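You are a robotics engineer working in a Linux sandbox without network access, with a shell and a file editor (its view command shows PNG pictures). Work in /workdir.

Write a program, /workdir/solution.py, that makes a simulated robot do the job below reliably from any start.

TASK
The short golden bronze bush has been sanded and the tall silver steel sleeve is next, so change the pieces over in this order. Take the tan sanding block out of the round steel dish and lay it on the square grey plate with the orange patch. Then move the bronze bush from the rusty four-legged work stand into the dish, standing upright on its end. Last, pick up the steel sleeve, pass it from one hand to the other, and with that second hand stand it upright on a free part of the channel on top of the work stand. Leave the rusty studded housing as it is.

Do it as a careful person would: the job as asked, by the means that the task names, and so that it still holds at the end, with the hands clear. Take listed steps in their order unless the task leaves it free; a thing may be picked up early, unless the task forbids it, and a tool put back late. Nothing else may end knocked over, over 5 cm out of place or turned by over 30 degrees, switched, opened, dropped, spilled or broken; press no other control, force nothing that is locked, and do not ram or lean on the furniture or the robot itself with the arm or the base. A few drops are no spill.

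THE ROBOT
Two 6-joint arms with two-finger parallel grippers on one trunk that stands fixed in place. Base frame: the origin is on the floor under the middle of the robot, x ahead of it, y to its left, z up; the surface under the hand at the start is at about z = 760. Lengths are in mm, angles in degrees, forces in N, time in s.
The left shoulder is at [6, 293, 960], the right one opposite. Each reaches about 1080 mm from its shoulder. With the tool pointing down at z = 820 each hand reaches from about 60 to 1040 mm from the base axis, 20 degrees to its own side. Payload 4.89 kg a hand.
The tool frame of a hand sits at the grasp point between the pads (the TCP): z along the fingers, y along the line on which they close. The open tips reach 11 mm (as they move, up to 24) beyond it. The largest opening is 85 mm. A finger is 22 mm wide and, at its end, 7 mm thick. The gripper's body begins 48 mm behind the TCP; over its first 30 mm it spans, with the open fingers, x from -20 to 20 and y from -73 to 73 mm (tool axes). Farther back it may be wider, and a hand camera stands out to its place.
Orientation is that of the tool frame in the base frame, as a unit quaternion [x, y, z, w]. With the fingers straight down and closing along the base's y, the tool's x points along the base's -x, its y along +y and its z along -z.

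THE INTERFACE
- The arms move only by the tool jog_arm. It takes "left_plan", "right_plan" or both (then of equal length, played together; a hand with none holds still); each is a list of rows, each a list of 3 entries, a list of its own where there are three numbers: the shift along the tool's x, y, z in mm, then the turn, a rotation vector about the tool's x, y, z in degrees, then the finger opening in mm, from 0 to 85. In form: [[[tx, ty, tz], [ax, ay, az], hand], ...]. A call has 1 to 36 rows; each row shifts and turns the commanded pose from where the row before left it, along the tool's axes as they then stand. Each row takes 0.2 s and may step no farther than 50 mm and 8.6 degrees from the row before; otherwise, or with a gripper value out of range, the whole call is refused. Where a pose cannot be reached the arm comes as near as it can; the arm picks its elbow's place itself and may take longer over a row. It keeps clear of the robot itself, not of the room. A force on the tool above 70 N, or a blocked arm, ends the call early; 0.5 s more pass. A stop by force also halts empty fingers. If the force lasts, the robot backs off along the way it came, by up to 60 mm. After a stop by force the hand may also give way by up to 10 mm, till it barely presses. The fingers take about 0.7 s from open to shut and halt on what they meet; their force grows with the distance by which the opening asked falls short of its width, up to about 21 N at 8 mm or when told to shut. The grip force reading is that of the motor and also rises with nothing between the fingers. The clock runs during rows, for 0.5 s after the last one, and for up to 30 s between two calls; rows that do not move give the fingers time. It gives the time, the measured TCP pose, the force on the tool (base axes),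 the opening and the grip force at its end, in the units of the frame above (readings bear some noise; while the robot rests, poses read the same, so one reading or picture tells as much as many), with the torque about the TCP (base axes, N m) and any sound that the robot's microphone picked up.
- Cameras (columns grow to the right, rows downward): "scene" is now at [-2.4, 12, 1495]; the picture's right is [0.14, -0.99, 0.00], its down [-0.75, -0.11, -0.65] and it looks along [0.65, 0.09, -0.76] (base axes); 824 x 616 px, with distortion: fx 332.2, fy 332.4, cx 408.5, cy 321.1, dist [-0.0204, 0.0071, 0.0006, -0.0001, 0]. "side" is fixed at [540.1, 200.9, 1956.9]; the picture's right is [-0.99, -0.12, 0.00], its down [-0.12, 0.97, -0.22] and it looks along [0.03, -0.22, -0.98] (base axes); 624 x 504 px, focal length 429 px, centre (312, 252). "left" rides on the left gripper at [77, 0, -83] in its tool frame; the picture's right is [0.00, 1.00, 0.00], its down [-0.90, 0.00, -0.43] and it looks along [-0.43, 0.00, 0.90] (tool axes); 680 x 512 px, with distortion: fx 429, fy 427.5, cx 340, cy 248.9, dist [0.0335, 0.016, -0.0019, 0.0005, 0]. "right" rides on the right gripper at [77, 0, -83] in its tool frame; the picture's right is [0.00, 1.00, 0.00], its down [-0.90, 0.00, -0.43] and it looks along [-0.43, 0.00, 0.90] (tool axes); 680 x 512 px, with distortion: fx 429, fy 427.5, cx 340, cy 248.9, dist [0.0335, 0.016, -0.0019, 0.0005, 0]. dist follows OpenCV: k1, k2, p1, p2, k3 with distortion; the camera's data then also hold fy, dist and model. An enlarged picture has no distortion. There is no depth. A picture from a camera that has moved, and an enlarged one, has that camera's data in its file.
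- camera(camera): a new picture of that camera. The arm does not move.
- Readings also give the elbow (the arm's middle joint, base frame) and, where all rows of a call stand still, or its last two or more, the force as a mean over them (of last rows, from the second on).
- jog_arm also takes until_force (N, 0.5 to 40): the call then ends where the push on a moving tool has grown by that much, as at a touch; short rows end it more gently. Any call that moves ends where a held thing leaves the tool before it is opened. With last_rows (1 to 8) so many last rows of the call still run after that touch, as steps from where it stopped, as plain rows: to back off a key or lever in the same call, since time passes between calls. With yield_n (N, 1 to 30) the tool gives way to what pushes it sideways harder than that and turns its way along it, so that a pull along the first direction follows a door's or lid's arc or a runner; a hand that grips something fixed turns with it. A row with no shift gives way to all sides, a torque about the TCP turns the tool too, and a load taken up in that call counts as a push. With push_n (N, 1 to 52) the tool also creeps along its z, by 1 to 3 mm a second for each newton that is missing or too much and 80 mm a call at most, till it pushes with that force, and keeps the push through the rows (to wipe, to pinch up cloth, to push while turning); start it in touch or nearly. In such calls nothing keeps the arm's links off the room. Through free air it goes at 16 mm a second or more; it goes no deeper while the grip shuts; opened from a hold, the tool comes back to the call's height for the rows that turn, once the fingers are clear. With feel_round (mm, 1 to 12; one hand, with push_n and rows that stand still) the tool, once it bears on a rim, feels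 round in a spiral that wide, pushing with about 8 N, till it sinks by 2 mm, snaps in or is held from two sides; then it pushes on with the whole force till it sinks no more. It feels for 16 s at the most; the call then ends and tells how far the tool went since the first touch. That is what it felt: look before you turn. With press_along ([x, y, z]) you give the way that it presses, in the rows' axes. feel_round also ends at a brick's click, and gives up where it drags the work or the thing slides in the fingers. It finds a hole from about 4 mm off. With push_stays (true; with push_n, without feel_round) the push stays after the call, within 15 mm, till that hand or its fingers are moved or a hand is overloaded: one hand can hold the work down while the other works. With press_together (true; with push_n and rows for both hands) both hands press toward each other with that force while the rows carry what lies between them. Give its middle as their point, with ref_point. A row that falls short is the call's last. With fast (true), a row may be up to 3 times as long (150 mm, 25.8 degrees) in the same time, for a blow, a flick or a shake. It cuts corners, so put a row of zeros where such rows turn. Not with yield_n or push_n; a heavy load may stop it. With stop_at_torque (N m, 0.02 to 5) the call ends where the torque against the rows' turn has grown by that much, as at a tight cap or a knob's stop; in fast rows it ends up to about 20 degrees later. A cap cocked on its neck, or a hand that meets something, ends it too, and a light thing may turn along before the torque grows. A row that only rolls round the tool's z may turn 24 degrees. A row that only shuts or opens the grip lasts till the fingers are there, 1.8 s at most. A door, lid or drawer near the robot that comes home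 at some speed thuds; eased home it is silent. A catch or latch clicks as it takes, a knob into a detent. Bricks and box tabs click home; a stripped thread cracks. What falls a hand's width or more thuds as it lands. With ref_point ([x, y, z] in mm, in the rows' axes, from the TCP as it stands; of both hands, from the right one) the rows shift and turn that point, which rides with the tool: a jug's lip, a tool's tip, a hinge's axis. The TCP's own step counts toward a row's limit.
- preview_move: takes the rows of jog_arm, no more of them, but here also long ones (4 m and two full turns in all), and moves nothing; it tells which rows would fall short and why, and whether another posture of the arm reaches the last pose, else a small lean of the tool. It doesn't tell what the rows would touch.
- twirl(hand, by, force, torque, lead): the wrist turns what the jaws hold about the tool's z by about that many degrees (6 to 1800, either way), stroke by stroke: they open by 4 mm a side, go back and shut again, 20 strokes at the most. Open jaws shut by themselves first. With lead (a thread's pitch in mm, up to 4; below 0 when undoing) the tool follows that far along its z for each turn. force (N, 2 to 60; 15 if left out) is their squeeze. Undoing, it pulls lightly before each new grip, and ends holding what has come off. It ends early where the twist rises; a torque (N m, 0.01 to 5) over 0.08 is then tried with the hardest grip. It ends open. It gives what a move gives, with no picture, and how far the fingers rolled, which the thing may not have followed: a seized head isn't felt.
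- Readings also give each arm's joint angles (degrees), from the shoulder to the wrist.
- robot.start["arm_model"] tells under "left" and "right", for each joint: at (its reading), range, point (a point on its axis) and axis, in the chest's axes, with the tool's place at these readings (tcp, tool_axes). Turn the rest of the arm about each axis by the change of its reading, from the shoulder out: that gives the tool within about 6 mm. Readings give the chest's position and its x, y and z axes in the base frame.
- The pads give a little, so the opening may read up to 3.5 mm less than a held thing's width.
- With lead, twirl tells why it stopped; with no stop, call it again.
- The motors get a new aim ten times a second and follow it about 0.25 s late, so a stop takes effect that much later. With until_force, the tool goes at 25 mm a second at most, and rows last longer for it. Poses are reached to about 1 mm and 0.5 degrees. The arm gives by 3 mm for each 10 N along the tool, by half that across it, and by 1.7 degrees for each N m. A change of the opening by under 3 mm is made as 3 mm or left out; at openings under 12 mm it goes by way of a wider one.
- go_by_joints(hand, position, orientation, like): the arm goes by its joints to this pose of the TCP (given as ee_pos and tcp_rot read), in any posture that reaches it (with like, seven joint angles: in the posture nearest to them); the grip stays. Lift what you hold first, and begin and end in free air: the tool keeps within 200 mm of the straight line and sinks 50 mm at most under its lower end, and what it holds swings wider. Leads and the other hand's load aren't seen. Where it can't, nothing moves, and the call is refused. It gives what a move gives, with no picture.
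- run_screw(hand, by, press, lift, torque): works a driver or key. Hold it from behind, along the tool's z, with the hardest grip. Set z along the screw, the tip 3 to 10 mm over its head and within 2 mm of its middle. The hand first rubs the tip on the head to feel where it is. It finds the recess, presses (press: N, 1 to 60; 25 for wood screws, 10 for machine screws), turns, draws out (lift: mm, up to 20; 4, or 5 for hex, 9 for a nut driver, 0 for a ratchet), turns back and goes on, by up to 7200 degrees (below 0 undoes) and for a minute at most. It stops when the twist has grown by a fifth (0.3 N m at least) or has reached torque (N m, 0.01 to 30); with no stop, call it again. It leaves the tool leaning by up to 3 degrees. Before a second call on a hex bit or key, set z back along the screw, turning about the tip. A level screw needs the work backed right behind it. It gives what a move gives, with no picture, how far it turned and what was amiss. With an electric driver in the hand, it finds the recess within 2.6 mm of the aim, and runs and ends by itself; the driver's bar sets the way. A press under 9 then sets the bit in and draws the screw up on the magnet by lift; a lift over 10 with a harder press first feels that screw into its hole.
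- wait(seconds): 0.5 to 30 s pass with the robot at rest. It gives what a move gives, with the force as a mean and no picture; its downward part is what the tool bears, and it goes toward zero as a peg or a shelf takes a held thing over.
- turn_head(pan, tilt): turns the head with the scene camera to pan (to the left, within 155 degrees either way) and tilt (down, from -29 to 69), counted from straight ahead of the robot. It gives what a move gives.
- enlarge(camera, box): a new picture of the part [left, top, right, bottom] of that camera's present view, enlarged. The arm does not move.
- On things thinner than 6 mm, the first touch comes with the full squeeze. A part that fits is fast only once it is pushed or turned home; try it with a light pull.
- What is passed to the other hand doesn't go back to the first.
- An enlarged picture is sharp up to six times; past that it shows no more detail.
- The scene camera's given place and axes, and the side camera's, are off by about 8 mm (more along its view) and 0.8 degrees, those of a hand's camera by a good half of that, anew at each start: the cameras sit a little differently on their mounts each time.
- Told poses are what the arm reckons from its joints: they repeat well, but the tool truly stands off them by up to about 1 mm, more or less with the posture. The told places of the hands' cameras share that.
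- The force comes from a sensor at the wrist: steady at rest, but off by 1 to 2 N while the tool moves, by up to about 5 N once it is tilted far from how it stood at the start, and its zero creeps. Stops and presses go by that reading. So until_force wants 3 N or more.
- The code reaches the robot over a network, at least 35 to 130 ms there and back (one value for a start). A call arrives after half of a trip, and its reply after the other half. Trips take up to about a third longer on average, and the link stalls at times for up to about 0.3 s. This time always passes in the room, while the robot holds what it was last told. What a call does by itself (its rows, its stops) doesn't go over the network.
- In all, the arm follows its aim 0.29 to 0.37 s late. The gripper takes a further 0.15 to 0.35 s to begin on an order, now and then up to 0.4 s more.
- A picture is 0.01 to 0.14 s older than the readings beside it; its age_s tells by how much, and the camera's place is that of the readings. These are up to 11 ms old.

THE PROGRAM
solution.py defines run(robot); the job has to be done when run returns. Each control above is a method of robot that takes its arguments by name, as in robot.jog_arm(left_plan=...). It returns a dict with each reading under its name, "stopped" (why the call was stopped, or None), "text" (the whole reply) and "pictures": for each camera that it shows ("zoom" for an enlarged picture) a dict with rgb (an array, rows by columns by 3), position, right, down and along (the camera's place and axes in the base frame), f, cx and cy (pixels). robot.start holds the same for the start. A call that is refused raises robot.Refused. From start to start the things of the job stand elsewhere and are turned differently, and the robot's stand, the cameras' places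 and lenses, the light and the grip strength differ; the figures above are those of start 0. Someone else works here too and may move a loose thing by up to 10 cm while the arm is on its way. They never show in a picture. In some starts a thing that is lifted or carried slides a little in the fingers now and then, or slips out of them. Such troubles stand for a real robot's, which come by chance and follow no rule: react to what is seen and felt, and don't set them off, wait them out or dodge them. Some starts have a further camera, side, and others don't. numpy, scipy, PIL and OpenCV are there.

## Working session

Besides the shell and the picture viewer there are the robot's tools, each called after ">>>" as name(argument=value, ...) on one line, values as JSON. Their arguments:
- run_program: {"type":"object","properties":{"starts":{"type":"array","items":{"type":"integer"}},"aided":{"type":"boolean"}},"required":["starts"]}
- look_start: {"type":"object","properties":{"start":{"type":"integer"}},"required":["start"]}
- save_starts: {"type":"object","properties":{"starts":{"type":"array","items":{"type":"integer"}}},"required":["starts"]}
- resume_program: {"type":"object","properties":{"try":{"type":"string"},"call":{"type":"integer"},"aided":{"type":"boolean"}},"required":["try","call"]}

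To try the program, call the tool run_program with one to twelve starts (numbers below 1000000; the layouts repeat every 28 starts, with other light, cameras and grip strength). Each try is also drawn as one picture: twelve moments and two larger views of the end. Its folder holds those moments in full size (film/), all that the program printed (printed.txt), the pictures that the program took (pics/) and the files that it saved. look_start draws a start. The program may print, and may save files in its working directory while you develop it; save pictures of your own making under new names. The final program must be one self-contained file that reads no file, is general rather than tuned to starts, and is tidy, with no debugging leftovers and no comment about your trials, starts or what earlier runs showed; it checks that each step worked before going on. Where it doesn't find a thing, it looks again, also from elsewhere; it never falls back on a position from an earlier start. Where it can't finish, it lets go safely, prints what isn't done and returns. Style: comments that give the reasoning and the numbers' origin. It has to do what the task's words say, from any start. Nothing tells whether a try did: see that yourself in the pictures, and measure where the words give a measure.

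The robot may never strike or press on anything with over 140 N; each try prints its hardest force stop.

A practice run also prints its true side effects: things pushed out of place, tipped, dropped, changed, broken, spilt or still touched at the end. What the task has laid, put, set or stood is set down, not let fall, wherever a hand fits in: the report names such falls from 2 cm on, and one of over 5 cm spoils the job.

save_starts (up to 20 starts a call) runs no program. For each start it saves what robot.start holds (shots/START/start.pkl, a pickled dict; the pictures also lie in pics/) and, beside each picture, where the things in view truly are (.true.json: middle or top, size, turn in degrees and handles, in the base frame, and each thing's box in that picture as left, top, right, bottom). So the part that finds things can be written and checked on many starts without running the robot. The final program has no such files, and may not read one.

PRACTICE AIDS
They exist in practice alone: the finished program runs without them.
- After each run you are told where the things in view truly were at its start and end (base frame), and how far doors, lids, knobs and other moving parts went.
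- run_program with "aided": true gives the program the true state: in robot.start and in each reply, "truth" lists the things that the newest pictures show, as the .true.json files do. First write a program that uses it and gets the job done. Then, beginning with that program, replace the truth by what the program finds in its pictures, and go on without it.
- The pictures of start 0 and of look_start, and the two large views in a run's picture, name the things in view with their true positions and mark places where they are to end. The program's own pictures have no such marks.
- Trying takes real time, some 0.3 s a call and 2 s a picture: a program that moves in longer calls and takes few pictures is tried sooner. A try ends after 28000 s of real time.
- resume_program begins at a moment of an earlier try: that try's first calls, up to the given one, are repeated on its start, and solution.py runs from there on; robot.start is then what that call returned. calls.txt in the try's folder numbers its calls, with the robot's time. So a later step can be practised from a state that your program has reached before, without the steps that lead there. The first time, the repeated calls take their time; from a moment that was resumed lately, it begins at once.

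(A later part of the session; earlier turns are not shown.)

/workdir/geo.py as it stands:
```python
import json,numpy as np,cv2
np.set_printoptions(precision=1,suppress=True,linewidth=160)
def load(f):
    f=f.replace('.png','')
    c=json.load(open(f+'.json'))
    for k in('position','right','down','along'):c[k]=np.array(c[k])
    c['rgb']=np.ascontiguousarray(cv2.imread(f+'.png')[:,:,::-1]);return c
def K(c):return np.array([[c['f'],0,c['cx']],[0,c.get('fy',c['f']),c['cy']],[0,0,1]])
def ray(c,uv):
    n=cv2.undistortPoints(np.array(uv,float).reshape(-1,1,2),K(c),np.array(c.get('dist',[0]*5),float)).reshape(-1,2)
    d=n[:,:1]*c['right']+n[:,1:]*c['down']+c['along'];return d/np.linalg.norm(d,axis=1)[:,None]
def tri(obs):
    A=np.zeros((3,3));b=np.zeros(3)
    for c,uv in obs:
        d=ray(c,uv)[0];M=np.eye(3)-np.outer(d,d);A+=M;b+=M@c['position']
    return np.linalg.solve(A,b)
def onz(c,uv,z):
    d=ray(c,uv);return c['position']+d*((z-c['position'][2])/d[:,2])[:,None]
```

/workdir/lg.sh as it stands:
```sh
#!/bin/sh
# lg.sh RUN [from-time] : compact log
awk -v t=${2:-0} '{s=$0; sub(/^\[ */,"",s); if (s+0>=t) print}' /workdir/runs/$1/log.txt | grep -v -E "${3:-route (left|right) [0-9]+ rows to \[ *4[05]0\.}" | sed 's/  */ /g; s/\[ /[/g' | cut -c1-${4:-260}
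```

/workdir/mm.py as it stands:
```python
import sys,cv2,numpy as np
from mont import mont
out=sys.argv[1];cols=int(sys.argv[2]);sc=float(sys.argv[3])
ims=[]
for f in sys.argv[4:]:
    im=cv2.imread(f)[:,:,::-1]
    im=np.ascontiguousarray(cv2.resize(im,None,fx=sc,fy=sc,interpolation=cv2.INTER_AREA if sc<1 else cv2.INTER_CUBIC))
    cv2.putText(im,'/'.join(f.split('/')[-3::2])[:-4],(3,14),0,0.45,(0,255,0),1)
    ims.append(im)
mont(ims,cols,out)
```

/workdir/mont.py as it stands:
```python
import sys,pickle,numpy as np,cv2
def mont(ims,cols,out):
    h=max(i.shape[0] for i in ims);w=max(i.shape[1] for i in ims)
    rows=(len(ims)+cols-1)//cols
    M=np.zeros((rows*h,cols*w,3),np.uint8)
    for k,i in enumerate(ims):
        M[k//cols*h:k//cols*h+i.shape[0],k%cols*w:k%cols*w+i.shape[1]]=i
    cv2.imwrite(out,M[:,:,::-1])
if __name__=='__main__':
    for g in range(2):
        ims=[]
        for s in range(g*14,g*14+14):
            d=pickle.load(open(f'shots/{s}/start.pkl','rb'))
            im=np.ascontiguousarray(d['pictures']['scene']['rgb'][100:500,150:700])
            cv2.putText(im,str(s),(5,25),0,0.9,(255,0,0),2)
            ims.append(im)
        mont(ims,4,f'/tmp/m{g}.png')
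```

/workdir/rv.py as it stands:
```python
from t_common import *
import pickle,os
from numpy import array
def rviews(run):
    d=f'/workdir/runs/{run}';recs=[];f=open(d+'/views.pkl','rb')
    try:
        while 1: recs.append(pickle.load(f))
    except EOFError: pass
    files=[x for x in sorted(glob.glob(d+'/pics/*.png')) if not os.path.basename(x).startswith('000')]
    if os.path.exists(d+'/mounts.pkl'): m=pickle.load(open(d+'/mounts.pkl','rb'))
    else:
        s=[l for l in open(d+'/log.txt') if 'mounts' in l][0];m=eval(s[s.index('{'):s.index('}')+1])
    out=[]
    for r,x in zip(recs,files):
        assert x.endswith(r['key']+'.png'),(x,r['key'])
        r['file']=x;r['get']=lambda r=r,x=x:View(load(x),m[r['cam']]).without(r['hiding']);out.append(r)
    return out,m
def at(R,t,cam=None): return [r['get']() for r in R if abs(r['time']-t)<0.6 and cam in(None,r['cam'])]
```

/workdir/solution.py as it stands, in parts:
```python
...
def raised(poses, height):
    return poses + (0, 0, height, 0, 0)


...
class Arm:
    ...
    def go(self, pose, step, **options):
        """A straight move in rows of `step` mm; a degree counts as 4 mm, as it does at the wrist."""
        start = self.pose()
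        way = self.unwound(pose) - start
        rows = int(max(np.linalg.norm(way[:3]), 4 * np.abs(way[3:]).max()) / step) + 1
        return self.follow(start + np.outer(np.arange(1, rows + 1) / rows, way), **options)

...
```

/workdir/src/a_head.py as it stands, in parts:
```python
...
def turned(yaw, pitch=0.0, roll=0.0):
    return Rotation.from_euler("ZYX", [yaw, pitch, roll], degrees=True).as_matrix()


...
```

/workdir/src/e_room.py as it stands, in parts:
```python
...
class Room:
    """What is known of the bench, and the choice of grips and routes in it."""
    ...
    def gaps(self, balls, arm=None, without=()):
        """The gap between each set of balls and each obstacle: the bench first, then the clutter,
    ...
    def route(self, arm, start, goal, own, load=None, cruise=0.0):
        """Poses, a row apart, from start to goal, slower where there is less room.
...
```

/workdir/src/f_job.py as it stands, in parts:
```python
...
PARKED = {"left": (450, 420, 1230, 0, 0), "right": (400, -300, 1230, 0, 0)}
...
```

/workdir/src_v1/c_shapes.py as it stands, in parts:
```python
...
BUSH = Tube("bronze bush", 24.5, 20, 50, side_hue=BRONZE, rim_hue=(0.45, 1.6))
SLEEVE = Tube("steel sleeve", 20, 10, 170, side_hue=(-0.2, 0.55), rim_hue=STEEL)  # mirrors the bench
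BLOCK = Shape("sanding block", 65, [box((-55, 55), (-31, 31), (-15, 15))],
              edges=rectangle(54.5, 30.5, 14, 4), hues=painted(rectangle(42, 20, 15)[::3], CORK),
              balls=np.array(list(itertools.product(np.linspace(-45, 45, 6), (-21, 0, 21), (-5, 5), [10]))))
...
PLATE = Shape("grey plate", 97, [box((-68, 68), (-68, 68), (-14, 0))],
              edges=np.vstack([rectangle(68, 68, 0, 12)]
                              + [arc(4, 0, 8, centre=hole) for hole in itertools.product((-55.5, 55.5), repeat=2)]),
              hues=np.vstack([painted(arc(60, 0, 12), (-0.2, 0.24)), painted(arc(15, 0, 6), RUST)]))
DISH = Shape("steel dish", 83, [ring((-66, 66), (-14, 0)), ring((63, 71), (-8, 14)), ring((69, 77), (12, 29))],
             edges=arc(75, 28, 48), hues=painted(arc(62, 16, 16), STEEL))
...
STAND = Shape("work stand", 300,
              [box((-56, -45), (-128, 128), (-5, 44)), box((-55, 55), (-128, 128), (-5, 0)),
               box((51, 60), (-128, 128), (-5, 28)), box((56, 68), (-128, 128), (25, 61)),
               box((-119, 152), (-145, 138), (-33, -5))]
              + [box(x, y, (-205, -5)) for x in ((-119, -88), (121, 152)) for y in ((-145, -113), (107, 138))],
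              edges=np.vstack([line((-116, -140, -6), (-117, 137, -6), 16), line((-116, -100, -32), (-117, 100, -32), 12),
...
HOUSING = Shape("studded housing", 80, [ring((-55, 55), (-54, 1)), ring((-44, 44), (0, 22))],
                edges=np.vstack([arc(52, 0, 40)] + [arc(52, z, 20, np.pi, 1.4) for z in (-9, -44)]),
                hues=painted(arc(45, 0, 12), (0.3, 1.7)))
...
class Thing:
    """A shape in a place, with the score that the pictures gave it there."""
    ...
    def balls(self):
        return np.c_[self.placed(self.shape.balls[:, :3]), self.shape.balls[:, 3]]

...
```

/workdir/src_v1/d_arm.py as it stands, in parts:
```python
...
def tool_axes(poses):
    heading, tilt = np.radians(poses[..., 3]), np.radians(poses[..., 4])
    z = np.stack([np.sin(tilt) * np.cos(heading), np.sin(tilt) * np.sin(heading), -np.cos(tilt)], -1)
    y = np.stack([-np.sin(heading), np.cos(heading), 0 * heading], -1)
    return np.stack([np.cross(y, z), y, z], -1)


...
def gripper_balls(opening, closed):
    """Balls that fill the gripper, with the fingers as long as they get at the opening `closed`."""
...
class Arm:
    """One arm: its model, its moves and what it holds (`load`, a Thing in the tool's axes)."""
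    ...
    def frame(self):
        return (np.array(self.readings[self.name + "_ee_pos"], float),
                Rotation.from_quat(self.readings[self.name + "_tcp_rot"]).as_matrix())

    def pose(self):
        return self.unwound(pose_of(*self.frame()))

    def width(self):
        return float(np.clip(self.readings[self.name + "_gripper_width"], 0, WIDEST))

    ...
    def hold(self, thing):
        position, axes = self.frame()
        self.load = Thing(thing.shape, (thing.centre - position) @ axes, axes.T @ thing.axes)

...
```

```bash
cd /workdir && P=runs/016_start3/pics; ls $P | grep png | tail -32 | tr '\n' ' '; python mm.py o.png 3 0.75 $P/078_left.png $P/081_left.png $P/083_left.png $P/109_left.png $P/111_left.png $P/113_left.png $P/118_left.png $P/121_left.png $P/096_left.png; sed -n 80,92p runs/016_start3/calls.txt | cut -c1-500
```

```text
107_left.png 109_left.png 111_left.png 113_left.png 115_left.png 119_left.png 120_zoom.png 123_left.png 124_zoom.png 131_zoom.png 132_zoom.png 135_right.png 137_right.png 139_right.png 141_right.png 143_right.png 147_right.png 148_zoom.png 150_left.png 152_left.png 154_left.png 156_left.png 159_left.png 164_left.png 165_zoom.png 168_left.png 169_zoom.png 172_left.png 173_zoom.png 180_zoom.png 181_zoom.png 182_zoom.png 80 162.5 s camera
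81 170.3 s jog_arm
82 170.4 s camera
83 172.8 s jog_arm
84 172.8 s camera
85 178.0 s jog_arm
86 178.0 s enlarge
87 178.1 s enlarge
88 190.1 s jog_arm
89 190.1 s camera
90 192.3 s jog_arm
91 192.4 s camera
92 194.4 s jog_arm[ WARN:0@0.071] global loadsave.cpp:275 findDecoder imread_('runs/016_start3/pics/118_left.png'): can't open/read file: check file path/integrity
Traceback (most recent call last):
  File "/workdir/mm.py", line 6, in <module>
    im=cv2.imread(f)[:,:,::-1]
       ~~~~~~~~~~~~~^^^^^^^^^^
TypeError: 'NoneType' object is not subscriptable
```

```bash
cd /workdir && P=runs/016_start3/pics; python mm.py o.png 3 0.8 $P/078_left.png $P/081_left.png $P/083_left.png $P/109_left.png $P/111_left.png $P/115_left.png $P/119_left.png $P/123_left.png $P/124_zoom.png
```

```text
(no output)
```

View /workdir/o.png

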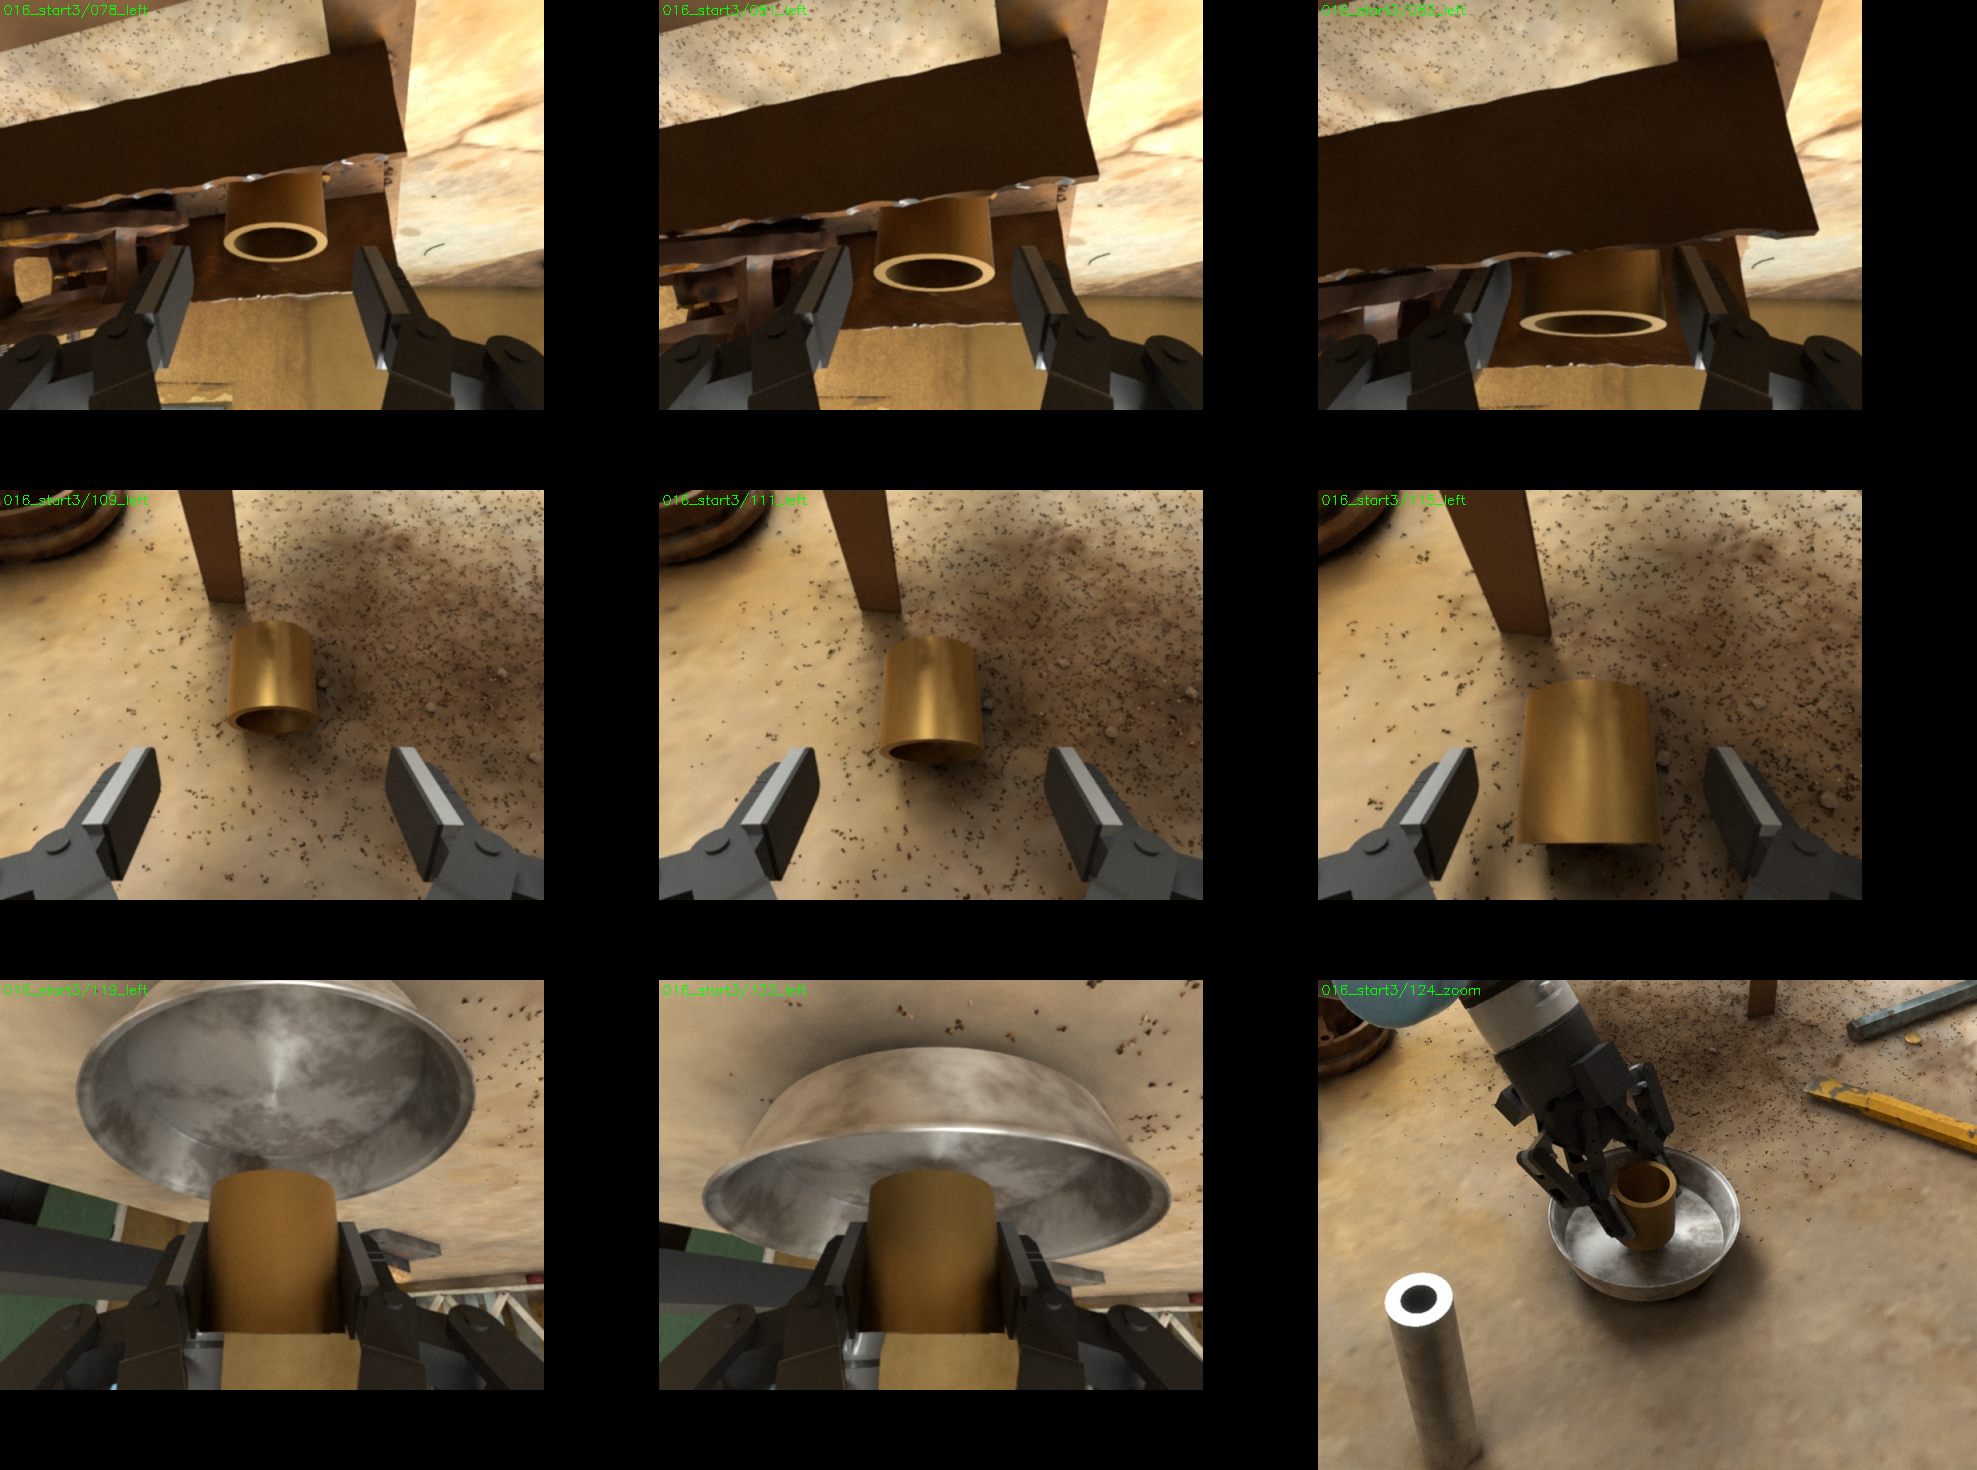

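```bash
cd /workdir && for d in runs/013* runs/014* runs/016*; do echo "== $d"; grep -E "check_load sleeve|SETBACK what" $d/log.txt | sed 's/  */ /g; s/\[ /[/g' | cut -c1-120 | head -7; done 2>&1 | head -150; cat t_common.py | head -40
```

```text
== runs/013_start0
[190.8] check_load sleeve[686.8 145.3 888.2] lean1 yaw35 s0.00 in tool [43.8 0. 47.9] s0.67 
[211.1] check_load sleeve[686.4 148.2 890.2] lean0 yaw35 s0.00 in tool [43.8 0. 47.9] s0.71 
[231.2] check_load sleeve[686.4 148.3 890.1] lean0 yaw35 s0.00 in tool [43.8 0. 47.9] s0.71 
[257.5] check_load sleeve[686.1 146.5 887.9] lean0 yaw35 s0.00 in tool [12.7 0.1 14.3] s0.57 
[378.8] check_load sleeve[927.8 110.6 1092.5] lean1 yaw30 s0.00 in tool [3.9 0. 10.7] s0.56 
[382.2] check_load sleeve[931.6 109. 1059.9] lean1 yaw30 s0.00 in tool [3.9 0. 10.7] s0.56 
== runs/013_start1
[196.2] check_load sleeve[758.5 60.5 889.3] lean0 yaw35 s0.00 in tool [40.4 0. 49.4] s0.42 
[221.8] check_load sleeve[761.1 60.8 887.1] lean0 yaw35 s0.00 in tool [10.6 -0. 14.7] s0.41 
[226.9] check_load sleeve[930.5 209.3 1094.4] lean0 yaw75 s0.00 in tool [10.1 -0. 13.5] s0.45 
[231.2] check_load sleeve[932.2 209.6 1060.5] lean0 yaw75 s0.00 in tool [10.1 -0. 13.5] s0.34 
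== runs/013_start10
[217.6] check_load sleeve[686.5 141.7 892.6] lean0 yaw34 s0.00 in tool [40.1 0. 48. ] s0.73 
[243.0] check_load sleeve[689.1 142.2 887.2] lean0 yaw35 s0.00 in tool [13.3 -0. 16. ] s0.60 
[313.0] check_load sleeve[934.3 108.3 1090.2] lean0 yaw-30 s0.00 in tool [5.2 -0. 13.5] s0.59 
[316.4] check_load sleeve[932.4 110.8 1059.8] lean0 yaw-30 s0.00 in tool [5.2 -0. 13.5] s0.45 
== runs/013_start2
[290.6] check_load sleeve[757.8 16.7 889.4] lean0 yaw-7 s0.00 in tool [40.1 0. 49.7] s0.47 
[312.2] check_load sleeve[758.2 16. 891. ] lean0 yaw-7 s0.00 in tool [39.4 0. 49. ] s0.52 
[333.2] check_load sleeve[757.4 16.5 890.1] lean1 yaw-7 s0.00 in tool [39.4 0. 49. ] s0.50 
[354.5] check_load sleeve[758.5 16. 890.3] lean0 yaw-7 s0.00 in tool [39.4 0. 49. ] s0.51 
[379.1] check_load sleeve[757.3 15.6 890.2] lean0 yaw-7 s0.00 in tool [39.4 0. 49. ] s0.54 
[401.4] check_load sleeve[758.1 17.4 889.8] lean0 yaw-7 s0.00 in tool [39.4 0. 49. ] s0.52 
[426.2] check_load sleeve[757.8 16.3 890.4] lean0 yaw-7 s0.00 in tool [39.4 0. 49. ] s0.50 
== runs/013_start7
[199.0] check_load sleeve[710.8 144.2 887.9] lean0 yaw5 s0.00 in tool [44.5 0. 48.4] s0.66 
[219.3] check_load sleeve[710.4 148.3 890.2] lean0 yaw5 s0.00 in tool [44.5 0. 48.4] s0.67 
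[239.1] check_load sleeve[710.2 148.1 890.1] lean0 yaw5 s0.00 in tool [44.5 0. 48.4] s0.67 
[258.9] check_load sleeve[709.9 148.1 890.1] lean0 yaw5 s0.00 in tool [44.5 0. 48.4] s0.67 
[279.0] check_load sleeve[709.9 148.1 890.1] lean0 yaw5 s0.00 in tool [44.5 0. 48.4] s0.68 
[298.9] check_load sleeve[709.9 148.2 889.7] lean0 yaw5 s0.00 in tool [44.5 0. 48.4] s0.67 
[318.6] check_load sleeve[709.9 148.1 889.7] lean0 yaw5 s0.00 in tool [44.5 0. 48.4] s0.67 
== runs/014_start11
[215.9] check_load sleeve[710.3 60. 888.8] lean1 yaw35 s0.00 in tool [40.8 0. 49.5] s0.34 
[242.4] check_load sleeve[712.6 56.4 880.2] lean1 yaw35 s0.00 in tool [16.1 -0.2 19.9] s0.37 
[247.6] check_load sleeve[879.3 208.9 1092.4] lean3 yaw75 s0.00 in tool [17.2 -0.2 18.8] s0.58 
[251.2] check_load sleeve[883. 207.4 1060.6] lean1 yaw75 s0.00 in tool [17.2 -0.2 18.8] s0.51 
== runs/014_start23
[178.4] check_load sleeve[758.3 -33.3 889.3] lean1 yaw20 s0.00 in tool [44.4 -0. 45.1] s0.51 
[205.8] check_load sleeve[758.3 -31.8 885.3] lean2 yaw20 s0.00 in tool [13.3 -0.1 12.4] s0.60 
[210.4] check_load sleeve[940.7 107.2 1090.6] lean1 yaw30 s0.00 in tool [13.5 -0.1 20. ] s0.60 
[214.6] check_load sleeve[933.7 106.9 1061.7] lean1 yaw30 s0.00 in tool [13.5 -0.1 20. ] s0.48 
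== runs/014_start25
[266.5] check_load sleeve[710.4 -34.7 890.1] lean0 yaw20 s0.00 in tool [44.4 -0. 44.6] s0.52 
[293.8] check_load sleeve[711.1 -33.8 887.7] lean0 yaw20 s0.00 in tool [10.9 0. 11.9] s0.64 
[299.4] check_load sleeve[882.9 109.4 1092.3] lean0 yaw20 s0.00 in tool [10.9 0. 11.9] s0.69 
[303.0] check_load sleeve[882.9 107.9 1060.4] lean0 yaw20 s0.00 in tool [10.9 0. 11.9] s0.48 
== runs/014_start27
[183.1] check_load sleeve[733.9 147.7 888.8] lean0 yaw35 s0.00 in tool [40.9 0. 48.7] s0.77 
[210.2] check_load sleeve[734.5 146.9 887. ] lean0 yaw35 s0.00 in tool [10.2 -0. 13.9] s0.54 
[215.0] check_load sleeve[979.3 113.9 1092.3] lean0 yaw55 s0.00 in tool [12. -0. 13.] s0.52 
[218.4] check_load sleeve[981.5 111.6 1060.1] lean0 yaw55 s0.00 in tool [12. -0. 13.] s0.43 
== runs/014_start3
== runs/014_start4
[176.8] check_load sleeve[758.3 17.1 888.5] lean0 yaw10 s0.00 in tool [40.9 -0. 49.5] s0.50 
[203.5] check_load sleeve[758.6 16.1 887. ] lean1 yaw10 s0.00 in tool [11.5 -0. 12.1] s0.46 
[208.6] check_load sleeve[932. 161.3 1092.9] lean0 yaw50 s0.00 in tool [11.5 -0. 12.1] s0.69 
[212.9] check_load sleeve[932.1 159.9 1060.7] lean0 yaw49 s0.00 in tool [11.5 -0. 12.1] s0.49 
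== runs/014_start8
== runs/014_start9
[210.4] check_load sleeve[758.4 17.4 889.9] lean0 yaw60 s0.00 in tool [39.4 0. 50.5] s0.50 
[237.6] check_load sleeve[758.9 17.3 887.1] lean1 yaw60 s0.00 in tool [10.9 -0.1 15.6] s0.39 
[242.7] check_load sleeve[932.5 160.1 1092. ] lean0 yaw99 s0.00 in tool [10.9 -0.1 15.6] s0.51 
[247.2] check_load sleeve[932.7 159.4 1060.1] lean0 yaw99 s0.00 in tool [10.9 -0.1 15.6] s0.43 
== runs/016_start0
[188.2] check_load sleeve[687.4 143.5 888.1] lean0 yaw105 s0.00 in tool [44.6 0. 46.8] s0.71 
[213.3] check_load sleeve[687.4 142.6 886.3] lean0 yaw-60 s0.00 in tool [11.9 0. 13.1] s0.58 
[217.9] check_load sleeve[929.4 110.6 1090.2] lean0 yaw-40 s0.00 in tool [14.4 0. 14.1] s0.58 
[221.5] check_load sleeve[931. 108.5 1059.9] lean0 yaw-40 s0.00 in tool [14.4 0. 14.1] s0.55 
== runs/016_start12
[176.8] SETBACK what was held has slipped out of the fingers
[275.4] check_load sleeve[518.8 330.4 870.7] lean20 yaw-99 s0.00 in tool [-3.3 -0. 15.7] s0.56 
[280.4] check_load sleeve[518.2 324.3 854.5] lean0 yaw-100 s0.00 in tool [-3.3 -0. 15.7] s0.47 
[312.8] SETBACK what was held has slipped out of the fingers
[386.2] check_load sleeve[540.8 325.3 864.2] lean4 yaw120 s0.00 in tool [1.2 -0. 16. ] s0.63 
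[389.0] check_load sleeve[541.7 324.3 855.2] lean0 yaw120 s0.00 in tool [1.2 -0. 16. ] s0.65 
[422.7] SETBACK what was held has slipped out of the fingers
== runs/016_start2
[176.6] check_load sleeve[758.6 15.2 897.3] lean1 yaw90 s0.00 in tool [37.9 -0. 43. ] s0.46 
[202.8] check_load sleeve[758. 12.5 884.1] lean2 yaw-70 s0.00 in tool [14.8 0.1 17. ] s0.42 
[207.8] check_load sleeve[928.5 160.8 1092.4] lean2 yaw-30 s0.00 in tool [15.2 0.1 13.8] s0.66 
[211.8] check_load sleeve[931.6 157.8 1059.9] lean0 yaw-30 s0.00 in tool [15.2 0.1 13.8] s0.50 
== runs/016_start25
[210.2] check_load sleeve[710.4 -35.3 891. ] lean0 yaw90 s0.00 in tool [44.8 0. 43.2] s0.53 
[236.0] check_load sleeve[712.2 -35. 888.9] lean0 yaw-20 s0.00 in tool [10.6 0. 11.8] s0.59 
[240.6] check_load sleeve[881.5 109. 1091.4] lean0 yaw-20 s0.00 in tool [12. 0. 10.7] s0.64 
[244.5] check_load sleeve[883.3 108.4 1059.8] lean0 yaw-20 s0.00 in tool [12. 0. 10.7] s0.42 
== runs/016_start3
[135.3] SETBACK what was held has slipped out of the fingers
[245.4] check_load sleeve[734.6 148.8 888.5] lean0 yaw105 s0.00 in tool [41. -0. 49.] s0.71 
[269.6] check_load sleeve[734.4 146.4 885.9] lean0 yaw-60 s0.00 in tool [11. 0. 14.3] s0.61 
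[274.2] check_load sleeve[980.8 107.1 1093.3] lean0 yaw-40 s0.00 in tool [11. 0. 14.3] s0.56 
[277.6] check_load sleeve[982.3 105.6 1059.3] lean0 yaw-40 s0.00 in tool [11. 0. 14.3] s0.50 
== runs/016_start8
[209.9] check_load sleeve[470.7 43.8 848.7] lean0 yaw10 s0.00 in tool [28.8 0. 54.6] s0.60 
[248.7] check_load sleeve[471. 44.3 849.1] lean0 yaw10 s0.00 in tool [28.8 0. 54.6] s0.59 
[289.6] check_load sleeve[471. 44.2 849.1] lean0 yaw10 s0.00 in tool [28.8 0. 54.6] s0.59 
[295.0] check_load sleeve[471.1 44.2 849.1] lean0 yaw10 s0.00 in tool [28.8 0. 54.6] s0.59 
[300.4] check_load sleeve[471.1 44.2 849.1] lean0 yaw10 s0.00 in tool [28.8 0. 54.6] s0.59 
[305.8] check_load sleeve[471.1 44.2 849.1] lean0 yaw10 s0.00 in tool [28.8 0. 54.6] s0.59 
[311.1] check_load sleeve[471. 44.2 849.1] lean0 yaw10 s0.00 in tool [28.8 0. 54.6] s0.59 
import glob,json,time,sys,re
import numpy as np,cv2
np.set_printoptions(precision=1,suppress=True,linewidth=170)
G={}
for f in sorted(glob.glob('/workdir/src/*.py')): exec(compile(open(f).read(),f,'exec'),G)
globals().update({k:v for k,v in G.items() if not k.startswith('__')})
from geo import load
from mont import mont
import plan0
def own_balls(p,w=85):
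    # the hand's own balls from the told camera pose
    A=np.array([p['right'],p['down'],p['along']]).T
    C=np.array([[0,1,0],[-.9027,0,-.4303],[-.4303,0,.9027]]).T
    R=A@C.T;t=p['position']-R@[77,0,-83]
    B=plan0.gripper_balls(w)[:-2];return np.c_[t+B[:,:3]@R.T,B[:,3]]
def pic(f,mounts={},w=85):
    p=load(f);cam=f.split('_')[-1].replace('.png','').replace('zoom','scene')
    v=View(p,mounts.get(cam,np.zeros(6))).without(own_balls(p,w) if cam in('left','right') else ());v.cam=cam;v.name=f;return v
def truth(s):
    th={}
    for f in glob.glob(f'/workdir/shots/{s%28}/pics/*.true.json'):
        for t in json.load(open(f))['things']: th[t['name'].split()[-1]]=dict(t,c=np.array(t.get('centre',t.get('top'))))
    return th
def draw(v,things,col=(0,255,0),crop=None,size=320):
    im=np.clip(np.exp(v.log)-12,0,255).astype(np.uint8);im[v.free==0]//=2;sc=1
    if crop is not None:
        (u,w),d=v.project(np.array(crop[0],float));h=crop[1]*v.matrix[0,0]/max(d,1);sc=size/2/h
        im=cv2.warpAffine(im,np.array([[sc,0,size/2-sc*u],[0,sc,size/2-sc*w]]),(size,size),flags=cv2.INTER_CUBIC);o=np.array([size/2-sc*u,size/2-sc*w])
    else:o=0
    for t in things:
        q=t.shape.outline(t.local(v.position));p,s=t.placed(q[:,:3]),q[:,3:]@t.axes.T
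        for a,b in zip(v.project(p-.3*s)[0]*sc+o,v.project(p+.3*s)[0]*sc+o):
            if np.abs([a,b]).max()<1e4: cv2.line(im,tuple((a*8).astype(int)),tuple((b*8).astype(int)),col,1,cv2.LINE_AA,3)
    return im
def tiles(x0,y0,x1,y1,z,r): return [(x,y,z) for x in np.arange(x0+r,x1+r,2*r) for y in np.arange(y0+r,y1+r,2*r)]
```

```bash
cd /workdir && grep -E "survey_stand" runs/016_start8/log.txt | cut -c1-200; cat > rp.py <<'E'
from rv import *
def mkroom(run, things, poses):
    rd={}
    def setp(n,p,w=85):
        p=np.array(p,float); rd[n+'_ee_pos']=p[:3]; rd[n+'_tcp_rot']=Rotation.from_matrix(tool_axes(p)).as_quat(); rd[n+'_gripper_width']=w
    for n,p in {**PARKED,**poses}.items(): setp(n,p)
    arms=[Arm(None,rd,n) for n in('left','right')]
    room=Room(arms); c,room.bare=pickle.load(open(f'/workdir/runs/{run}/clutter.pkl','rb'))
    room.clutter=np.repeat(c.astype(np.float32),2,axis=2)
    for sh,c,yaw,*lean in things: room.things[sh]=Thing(sh,c,turned(yaw,*lean))
    return room,arms,setp
E
cat > t2.py <<'E'
from rp import *
room,(L,R),setp=mkroom('016_start8',[(STAND,(951.3,90.9,965),15),(DISH,(579.5,49.4,774),0),(PLATE,(431.5,-148.4,774),-15),(BLOCK,(431.8,-148.9,789),90),(BUSH,(580.9,50.2,799),0),(HOUSING,(977,55,1037),15,24)],{'right':(463.2,42.4,909.9,10.2,35)})
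R.hold(Thing(SLEEVE,(467.8,43.4,845),np.eye(3)))
own=np.vstack([gripper_balls(40,40),R.load.balls()])
P=Room.paced
def paced(self,arm,corners,own,without,longest):
    print(np.c_[corners,self.gaps(arm.balls(corners,own),arm,without)].round()); return P(self,arm,corners,own,without,longest)
Room.paced=paced
room.route(R,R.pose(),np.array([758,11.4,954.6,90,35]),own,R.load,800)
E
python t2.py 2>&1 | tail -40
```

```text
[  68.3] survey_stand stand[951.3  90.9 965. ] lean0 yaw15 s0.63 housing[ 978.8   50.3 1037. ] lean24 yaw15 s0.34 mounts {'left': array([-7.6, -2.2, -0.2,  0. ,  0.3,  0.3]), 'right': array([ 2.6, -0.
[[463.  42. 910.  10.  35.   4.  27. 169.  16. 107. 112.  70. 424. 100.]
 [463.  42. 974.  10.  35.  68.  73. 167.  30. 112. 116.  71. 413. 100.]
 [480.  27. 986.  15.  35.  80.  73. 152.  34. 111. 111.  58. 396. 100.]
 [497.  12. 986.  20.  35.  80.  72. 137.  33. 111. 104.  47. 380. 100.]
 [514.  -2. 986.  25.  35.  80.  75. 122.  33. 104.  98.  40. 364. 100.]
 [532. -15. 986.  30.  35.  80.  82. 111.  33.  99.  98.  38. 347. 100.]
 [549. -25. 986.  35.  35.  80.  95. 110.  33.  95. 103.  39. 331. 100.]
 [567. -34. 986.  40.  35.  80. 112. 112.  33.  97. 114.  42. 315. 100.]
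 [585. -39. 986.  45.  35.  80. 128. 111.  33. 104. 118.  48. 298. 100.]
 [603. -43. 986.  50.  35.  80. 149. 102.  33. 112. 130.  53. 281. 100.]
 [622. -43. 986.  55.  35.  80. 138.  83.  35. 117. 144.  59. 262. 100.]
 [641. -41. 986.  60.  35.  80. 123.  83.  37. 133. 161.  66. 244. 100.]
 [660. -37. 974.  65.  35.  68. 105. 102.  32. 148. 177.  72. 223. 100.]
 [679. -30. 962.  70.  35.  56.  93. 101.  33. 165. 195.  81. 201. 100.]
 [699. -21. 950.  75.  35.  44.  82.  71.  41. 184. 214.  92. 178. 100.]
 [718. -11. 950.  80.  35.  44.  81.  79.  54. 206. 236. 105. 151. 100.]
 [738.  -0. 950.  85.  35.  44.  90.  67.  68. 228. 259. 113. 122. 100.]
 [758.  11. 955.  90.  35.  49.  99.  45.  85. 252. 282. 126. 101. 100.]
 [758.  11. 955.  90.  35.  49.  99.  45.  85. 252. 282. 126. 101. 100.]]
```

```bash
cd /workdir && ./lg.sh 016_start8 266 'xxx' 200 | head -30; cat ed.py
```

```text
[266.5] jog left 13 [450.2 419.8 1229.9 -0.2 0. ] w85.0 F[0.4 -0.3 -0.1] 
[266.5] guesses 6v None dish[580.4 49.7 774. ] lean0 yaw0 s0.71 | dish[686.8 401.6 774. ] lean0 yaw0 s0.23 | dish[1078.9 -295. 774. ] lean0 yaw0 s0.22 
[266.5] tracked 2v OK plate[422.3 -153.7 774. ] lean0 yaw-15 s0.58 d[-9.2 -5.2 0. ] vis0.4 far0.58@11 
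[266.5] guesses 2v None plate[428.9 -155.5 774. ] lean0 yaw77 s0.57 | plate[414.1 -87.5 774. ] lean0 yaw39 s0.37 | plate[412.5 -6.8 774. ] lean0 yaw0 s0.36 (6.4s)
[266.5] route left 20 rows to [460.8 -155.5 965.5 0. -25. ] gap [100. 100. 100. 93. 84. 84. 104. 62. 20. 10.] 
[278.9] jog left 20 [461.6 -153.9 962.7 0.3 -25. ] w85.0 F[-0.2 -0.6 -0.3] 
[278.9] route left 43 rows to [359.2 -225.3 941.2 45. 15. ] gap [7. 19. 27. 2. -14. -30. -47. -61. -68.] 
[286.0] jog left 43 [428.7 -250.6 986.3 29.4 1.2] w85.0 F[0.4 0.3 0. ] 
[286.0] SETBACK the left hand fell short of its aim
[289.6] check_load sleeve[471. 44.2 849.1] lean0 yaw10 s0.00 in tool [28.8 0. 54.6] s0.59 
[289.6] route left 26 rows to [450. 420. 1230. 0. 0.] gap [8. 11. 16. 51. 105. 105. 100. 100. 100.] 
[291.4] jog left 26 [428.7 -250.6 986.3 29.4 1.2] w85.0 F[0.4 0.3 0.1] 
[291.4] SETBACK the left hand fell short of its aim
[295.0] check_load sleeve[471.1 44.2 849.1] lean0 yaw10 s0.00 in tool [28.8 0. 54.6] s0.59 
[295.0] route left 26 rows to [450. 420. 1230. 0. 0.] gap [8. 11. 16. 51. 105. 105. 100. 100. 100.] 
[296.8] jog left 26 [428.7 -250.6 986.3 29.4 1.2] w85.0 F[0.3 0.1 0.1] 
[296.8] SETBACK the left hand fell short of its aim
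[300.4] check_load sleeve[471.1 44.2 849.1] lean0 yaw10 s0.00 in tool [28.8 0. 54.6] s0.59 
[300.4] route left 26 rows to [450. 420. 1230. 0. 0.] gap [8. 11. 16. 51. 105. 105. 100. 100. 100.] 
[302.1] jog left 26 [428.7 -250.6 986.3 29.4 1.2] w85.0 F[0.4 0.1 0. ] 
[302.1] SETBACK the left hand fell short of its aim
[305.8] check_load sleeve[471.1 44.2 849.1] lean0 yaw10 s0.00 in tool [28.8 0. 54.6] s0.59 
[305.8] route left 26 rows to [450. 420. 1230. 0. 0.] gap [8. 11. 16. 51. 105. 105. 100. 100. 100.] 
[307.5] jog left 26 [428.7 -250.6 986.3 29.4 1.2] w85.0 F[0.5 0.3 -0.1] 
[307.5] SETBACK the left hand fell short of its aim
[311.1] check_load sleeve[471. 44.2 849.1] lean0 yaw10 s0.00 in tool [28.8 0. 54.6] s0.59 
[311.1] route left 26 rows to [450. 420. 1230. 0. 0.] gap [8. 11. 16. 51. 105. 105. 100. 100. 100.] 
[312.9] jog left 26 [428.7 -250.6 986.3 29.4 1.2] w85.0 F[0.2 0.2 0. ] 
[312.9] SETBACK the left hand fell short of its aim
[316.5] check_load sleeve[471. 44.2 849.1] lean0 yaw10 s0.00 in tool [28.8 0. 54.6] s0.59 
A,B,C,D,E_,F=['/workdir/src/'+x for x in('a_head.py','b_view.py','c_shapes.py','d_arm.py','e_room.py','f_job.py')]
def sub(f,a,b):
    s=open(f).read(); assert s.count(a)==1,(f,a,s.count(a)); open(f,'w').write(s.replace(a,b))
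def between(f,a,b,new):
    s=open(f).read(); assert s.count(a)==1,(a,s.count(a)); i=s.index(a); j=s.index(b,i); open(f,'w').write(s[:i]+new+s[j:])
```

```bash
cd /workdir && ./lg.sh 016_start0 175 'tracked' 200 | head -14; grep -n -E " 18[0-9]\.[0-9] s" runs/016_start0/calls.txt | head
cat src/*.py > solution.py; cat >> solution.py <<'E'
def run(robot):
    np.set_printoptions(precision=1,suppress=True)
    rd=dict(robot.start); a=Arm(robot,rd,'right'); a.opening=0.0
    def show(n,r): print(n,r,rd['time_s'],a.pose(),rd['right_ft_force'],rd['right_gripper_width'],rd['stopped'])
    p=a.pose(); show('start',None)
    show('lift guarded',a.go(raised(p,30),10,until_force=6))
    show('lift guarded',a.go(raised(p,30),10,until_force=6))
    show('lift',a.go(raised(p,30),10))
    show('side+turn',a.go(p+(60,0,30,40,0),28,until_force=6))
    show('tilt',a.go(p+(60,0,40,40,-30),28,until_force=6))
    show('tilt back',a.go(p+(60,0,30,40,0),28,until_force=6))
    show('down',a.go(p+(60,0,8,0,0),28,until_force=6))
    show('skim',a.go(p+(-20,0,-6,0,0),28,until_force=6))
E
```

```text
[175.2] jog right 7 [440.8 343. 965.1 69.9 45. ] w85.0 F[-0.2 1.3 0.9] 
[177.3] jog right 6 [448.9 362.5 945.5 70.3 45. ] w85.0 F[-0.4 1.1 0.7] 
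[179.4] jog right 6 [455.5 381.1 927.9 70.3 45. ] w85.0 F[-0.2 1.3 0.8] 
[181.5] jog right 6 [462. 398.9 908.2 69.8 44.9] w85.0 F[-0.2 1.2 1.1] 
[183.6] jog right 2 [462. 399. 908.1 69.8 44.9] w39.5 F[-0.3 0.8 1.1] 
[183.6] route right 17 rows to [687.5 142.5 953.7 105. 45. ] gap [8. 25. 45. 45. 45. 45. 45. 45. 49.] via [[462, 399, 913], [467, 393, 930], [491, 366, 950], [523, 329, 950], [556, 292, 950], [589, 25
[188.2] jog right 17 [687.7 141.9 952.7 105. 45.1] w39.5 F[-0.5 1.8 -11.2] 
[188.2] check_load sleeve[687.4 143.5 888.1] lean0 yaw105 s0.00 in tool [44.6 0. 46.8] s0.71 
[188.2] grips left 104 52 [-70. 50.] o85 | 53 [-70. 55.] o85 | 55 [-70. 45.] o85 (1.7s)
[188.2] GRASP left steel sleeve 57 [683.9 149.4 905.7 -60. 60. ] 85 40 0
[188.2] route left 13 rows to [636.3 231.9 960.7 -60. 60. ] gap [100. 100. 100. 100. 100. 100. 100. 100. 100. 100. 100. 94. 70.] 
[193.9] jog left 13 [635.9 231.2 961.8 -60. 60.4] w85.0 F[-1.2 -0.5 1.4] 
[196.2] jog left 7 [650. 208.2 945.7 -60. 60. ] w85.0 F[-1.1 0.7 1.3] 
[198.4] jog left 6 [662.7 187.6 931.5 -60.1 59.6] w85.0 F[-1. 0.5 1.6] 
99:99 181.5 s jog_arm
100:100 181.6 s camera
101:101 183.6 s jog_arm
102:102 188.2 s jog_arm
103:103 188.2 s camera
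104:104 188.3 s enlarge
```

>>> resume_program(try="016_start0", call=101)

```text
start 0: the program ran to its end; ended at 197 s after 8 calls; force stops 0; side effects: shaft sleeve is still touched; picture: runs/017_start0/film.png
truly, at the start (base frame, mm): sanding block middle [580.0, 0.0, 793.0], turned -90.0 degrees; motor base plate middle [506.0, -276.0, 767.0], turned -103.0 degrees; bronze bush middle [933.0, 107.0, 990.0], turned -90.0 degrees; nut dish top [580.0, 0.0, 774.0], turned -90.0 degrees; shaft sleeve middle [464.0, 401.0, 845.0], turned 177.0 degrees; work stand channel top [951.0, 40.0, 965.0], turned -75.0 degrees
truly, at the end (base frame, mm): sanding block middle [506.0, -277.0, 789.0], turned -90.0 degrees; motor base plate middle [506.0, -276.0, 767.0], turned -103.0 degrees; bronze bush middle [579.0, 0.0, 799.0], turned -90.0 degrees; nut dish top [580.0, 0.0, 774.0], turned -90.0 degrees; shaft sleeve middle [515.0, 406.0, 846.0], turned 172.0 degrees; work stand channel top [951.0, 40.0, 965.0], turned -75.0 degrees; short bearing housing middle [705.0, 361.0, 794.0], turned -43.0 degrees; rust flake middle [651.0, 619.0, 762.0], turned 103.0 degrees; tall bearing housing middle [844.0, 314.0, 819.0], turned -65.0 degrees; stone chip middle [566.0, 781.0, 762.0], turned 150.0 degrees; steel parts dish middle [580.0, 0.0, 781.0], turned -90.0 degrees
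truly, parts that move: lattice gate turns from 32 (shut) to -35 (open) degrees: 0 at the start, 0 to 0 on the way, 0 at the end; slatted gate leaf turns from 0 (shut) to 170 (open) degrees: 0 at the start, 0 to 0 on the way, 0 at the end
start None 183.6 [462.1 399.  908.   69.8  44.9] [-0.3, 0.8, 1.1] 39.5 None
lift guarded True 184.8 [462.3 399.4 908.3  69.8  44.8] [-0.4, 0.8, 0.8] 39.5 stopped in row 2 (right hand): the force on the tool changed by as much as was asked; the commanded pose now lies on the row's line, as far along as the tool got
lift guarded True 185.9 [462.6 399.  908.2  69.8  45.1] [-0.6, 1.0, 0.9] 39.5 stopped in row 2 (right hand): the force on the tool changed by as much as was asked; the commanded pose now lies on the row's line, as far along as the tool got
lift False 187.3 [461.6 398.7 937.8  69.9  44.8] [0.0, 2.1, -11.6] 39.5 None
side+turn False 190.4 [522.4 399.1 937.  109.4  45.1] [-0.2, 1.5, -11.1] 39.5 None
tilt False 192.2 [521.1 398.8 947.9 109.9  15.3] [0.4, 0.9, -11.2] 39.1 None
tilt back False 193.9 [522.9 398.9 939.6 109.6  44.4] [0.2, 1.5, -10.7] 39.1 None
down False 195.8 [522.2 399.2 915.6  70.   45.1] [-0.4, 1.6, -11.4] 39.1 None
skim True 197.2 [512.6 398.7 915.5  70.3  45.2] [-2.4, 2.1, -6.0] 39.1 stopped in row 1 (right hand): the force on the tool changed by as much as was asked; the commanded pose now lies on the row's line, as far along as the tool got
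```

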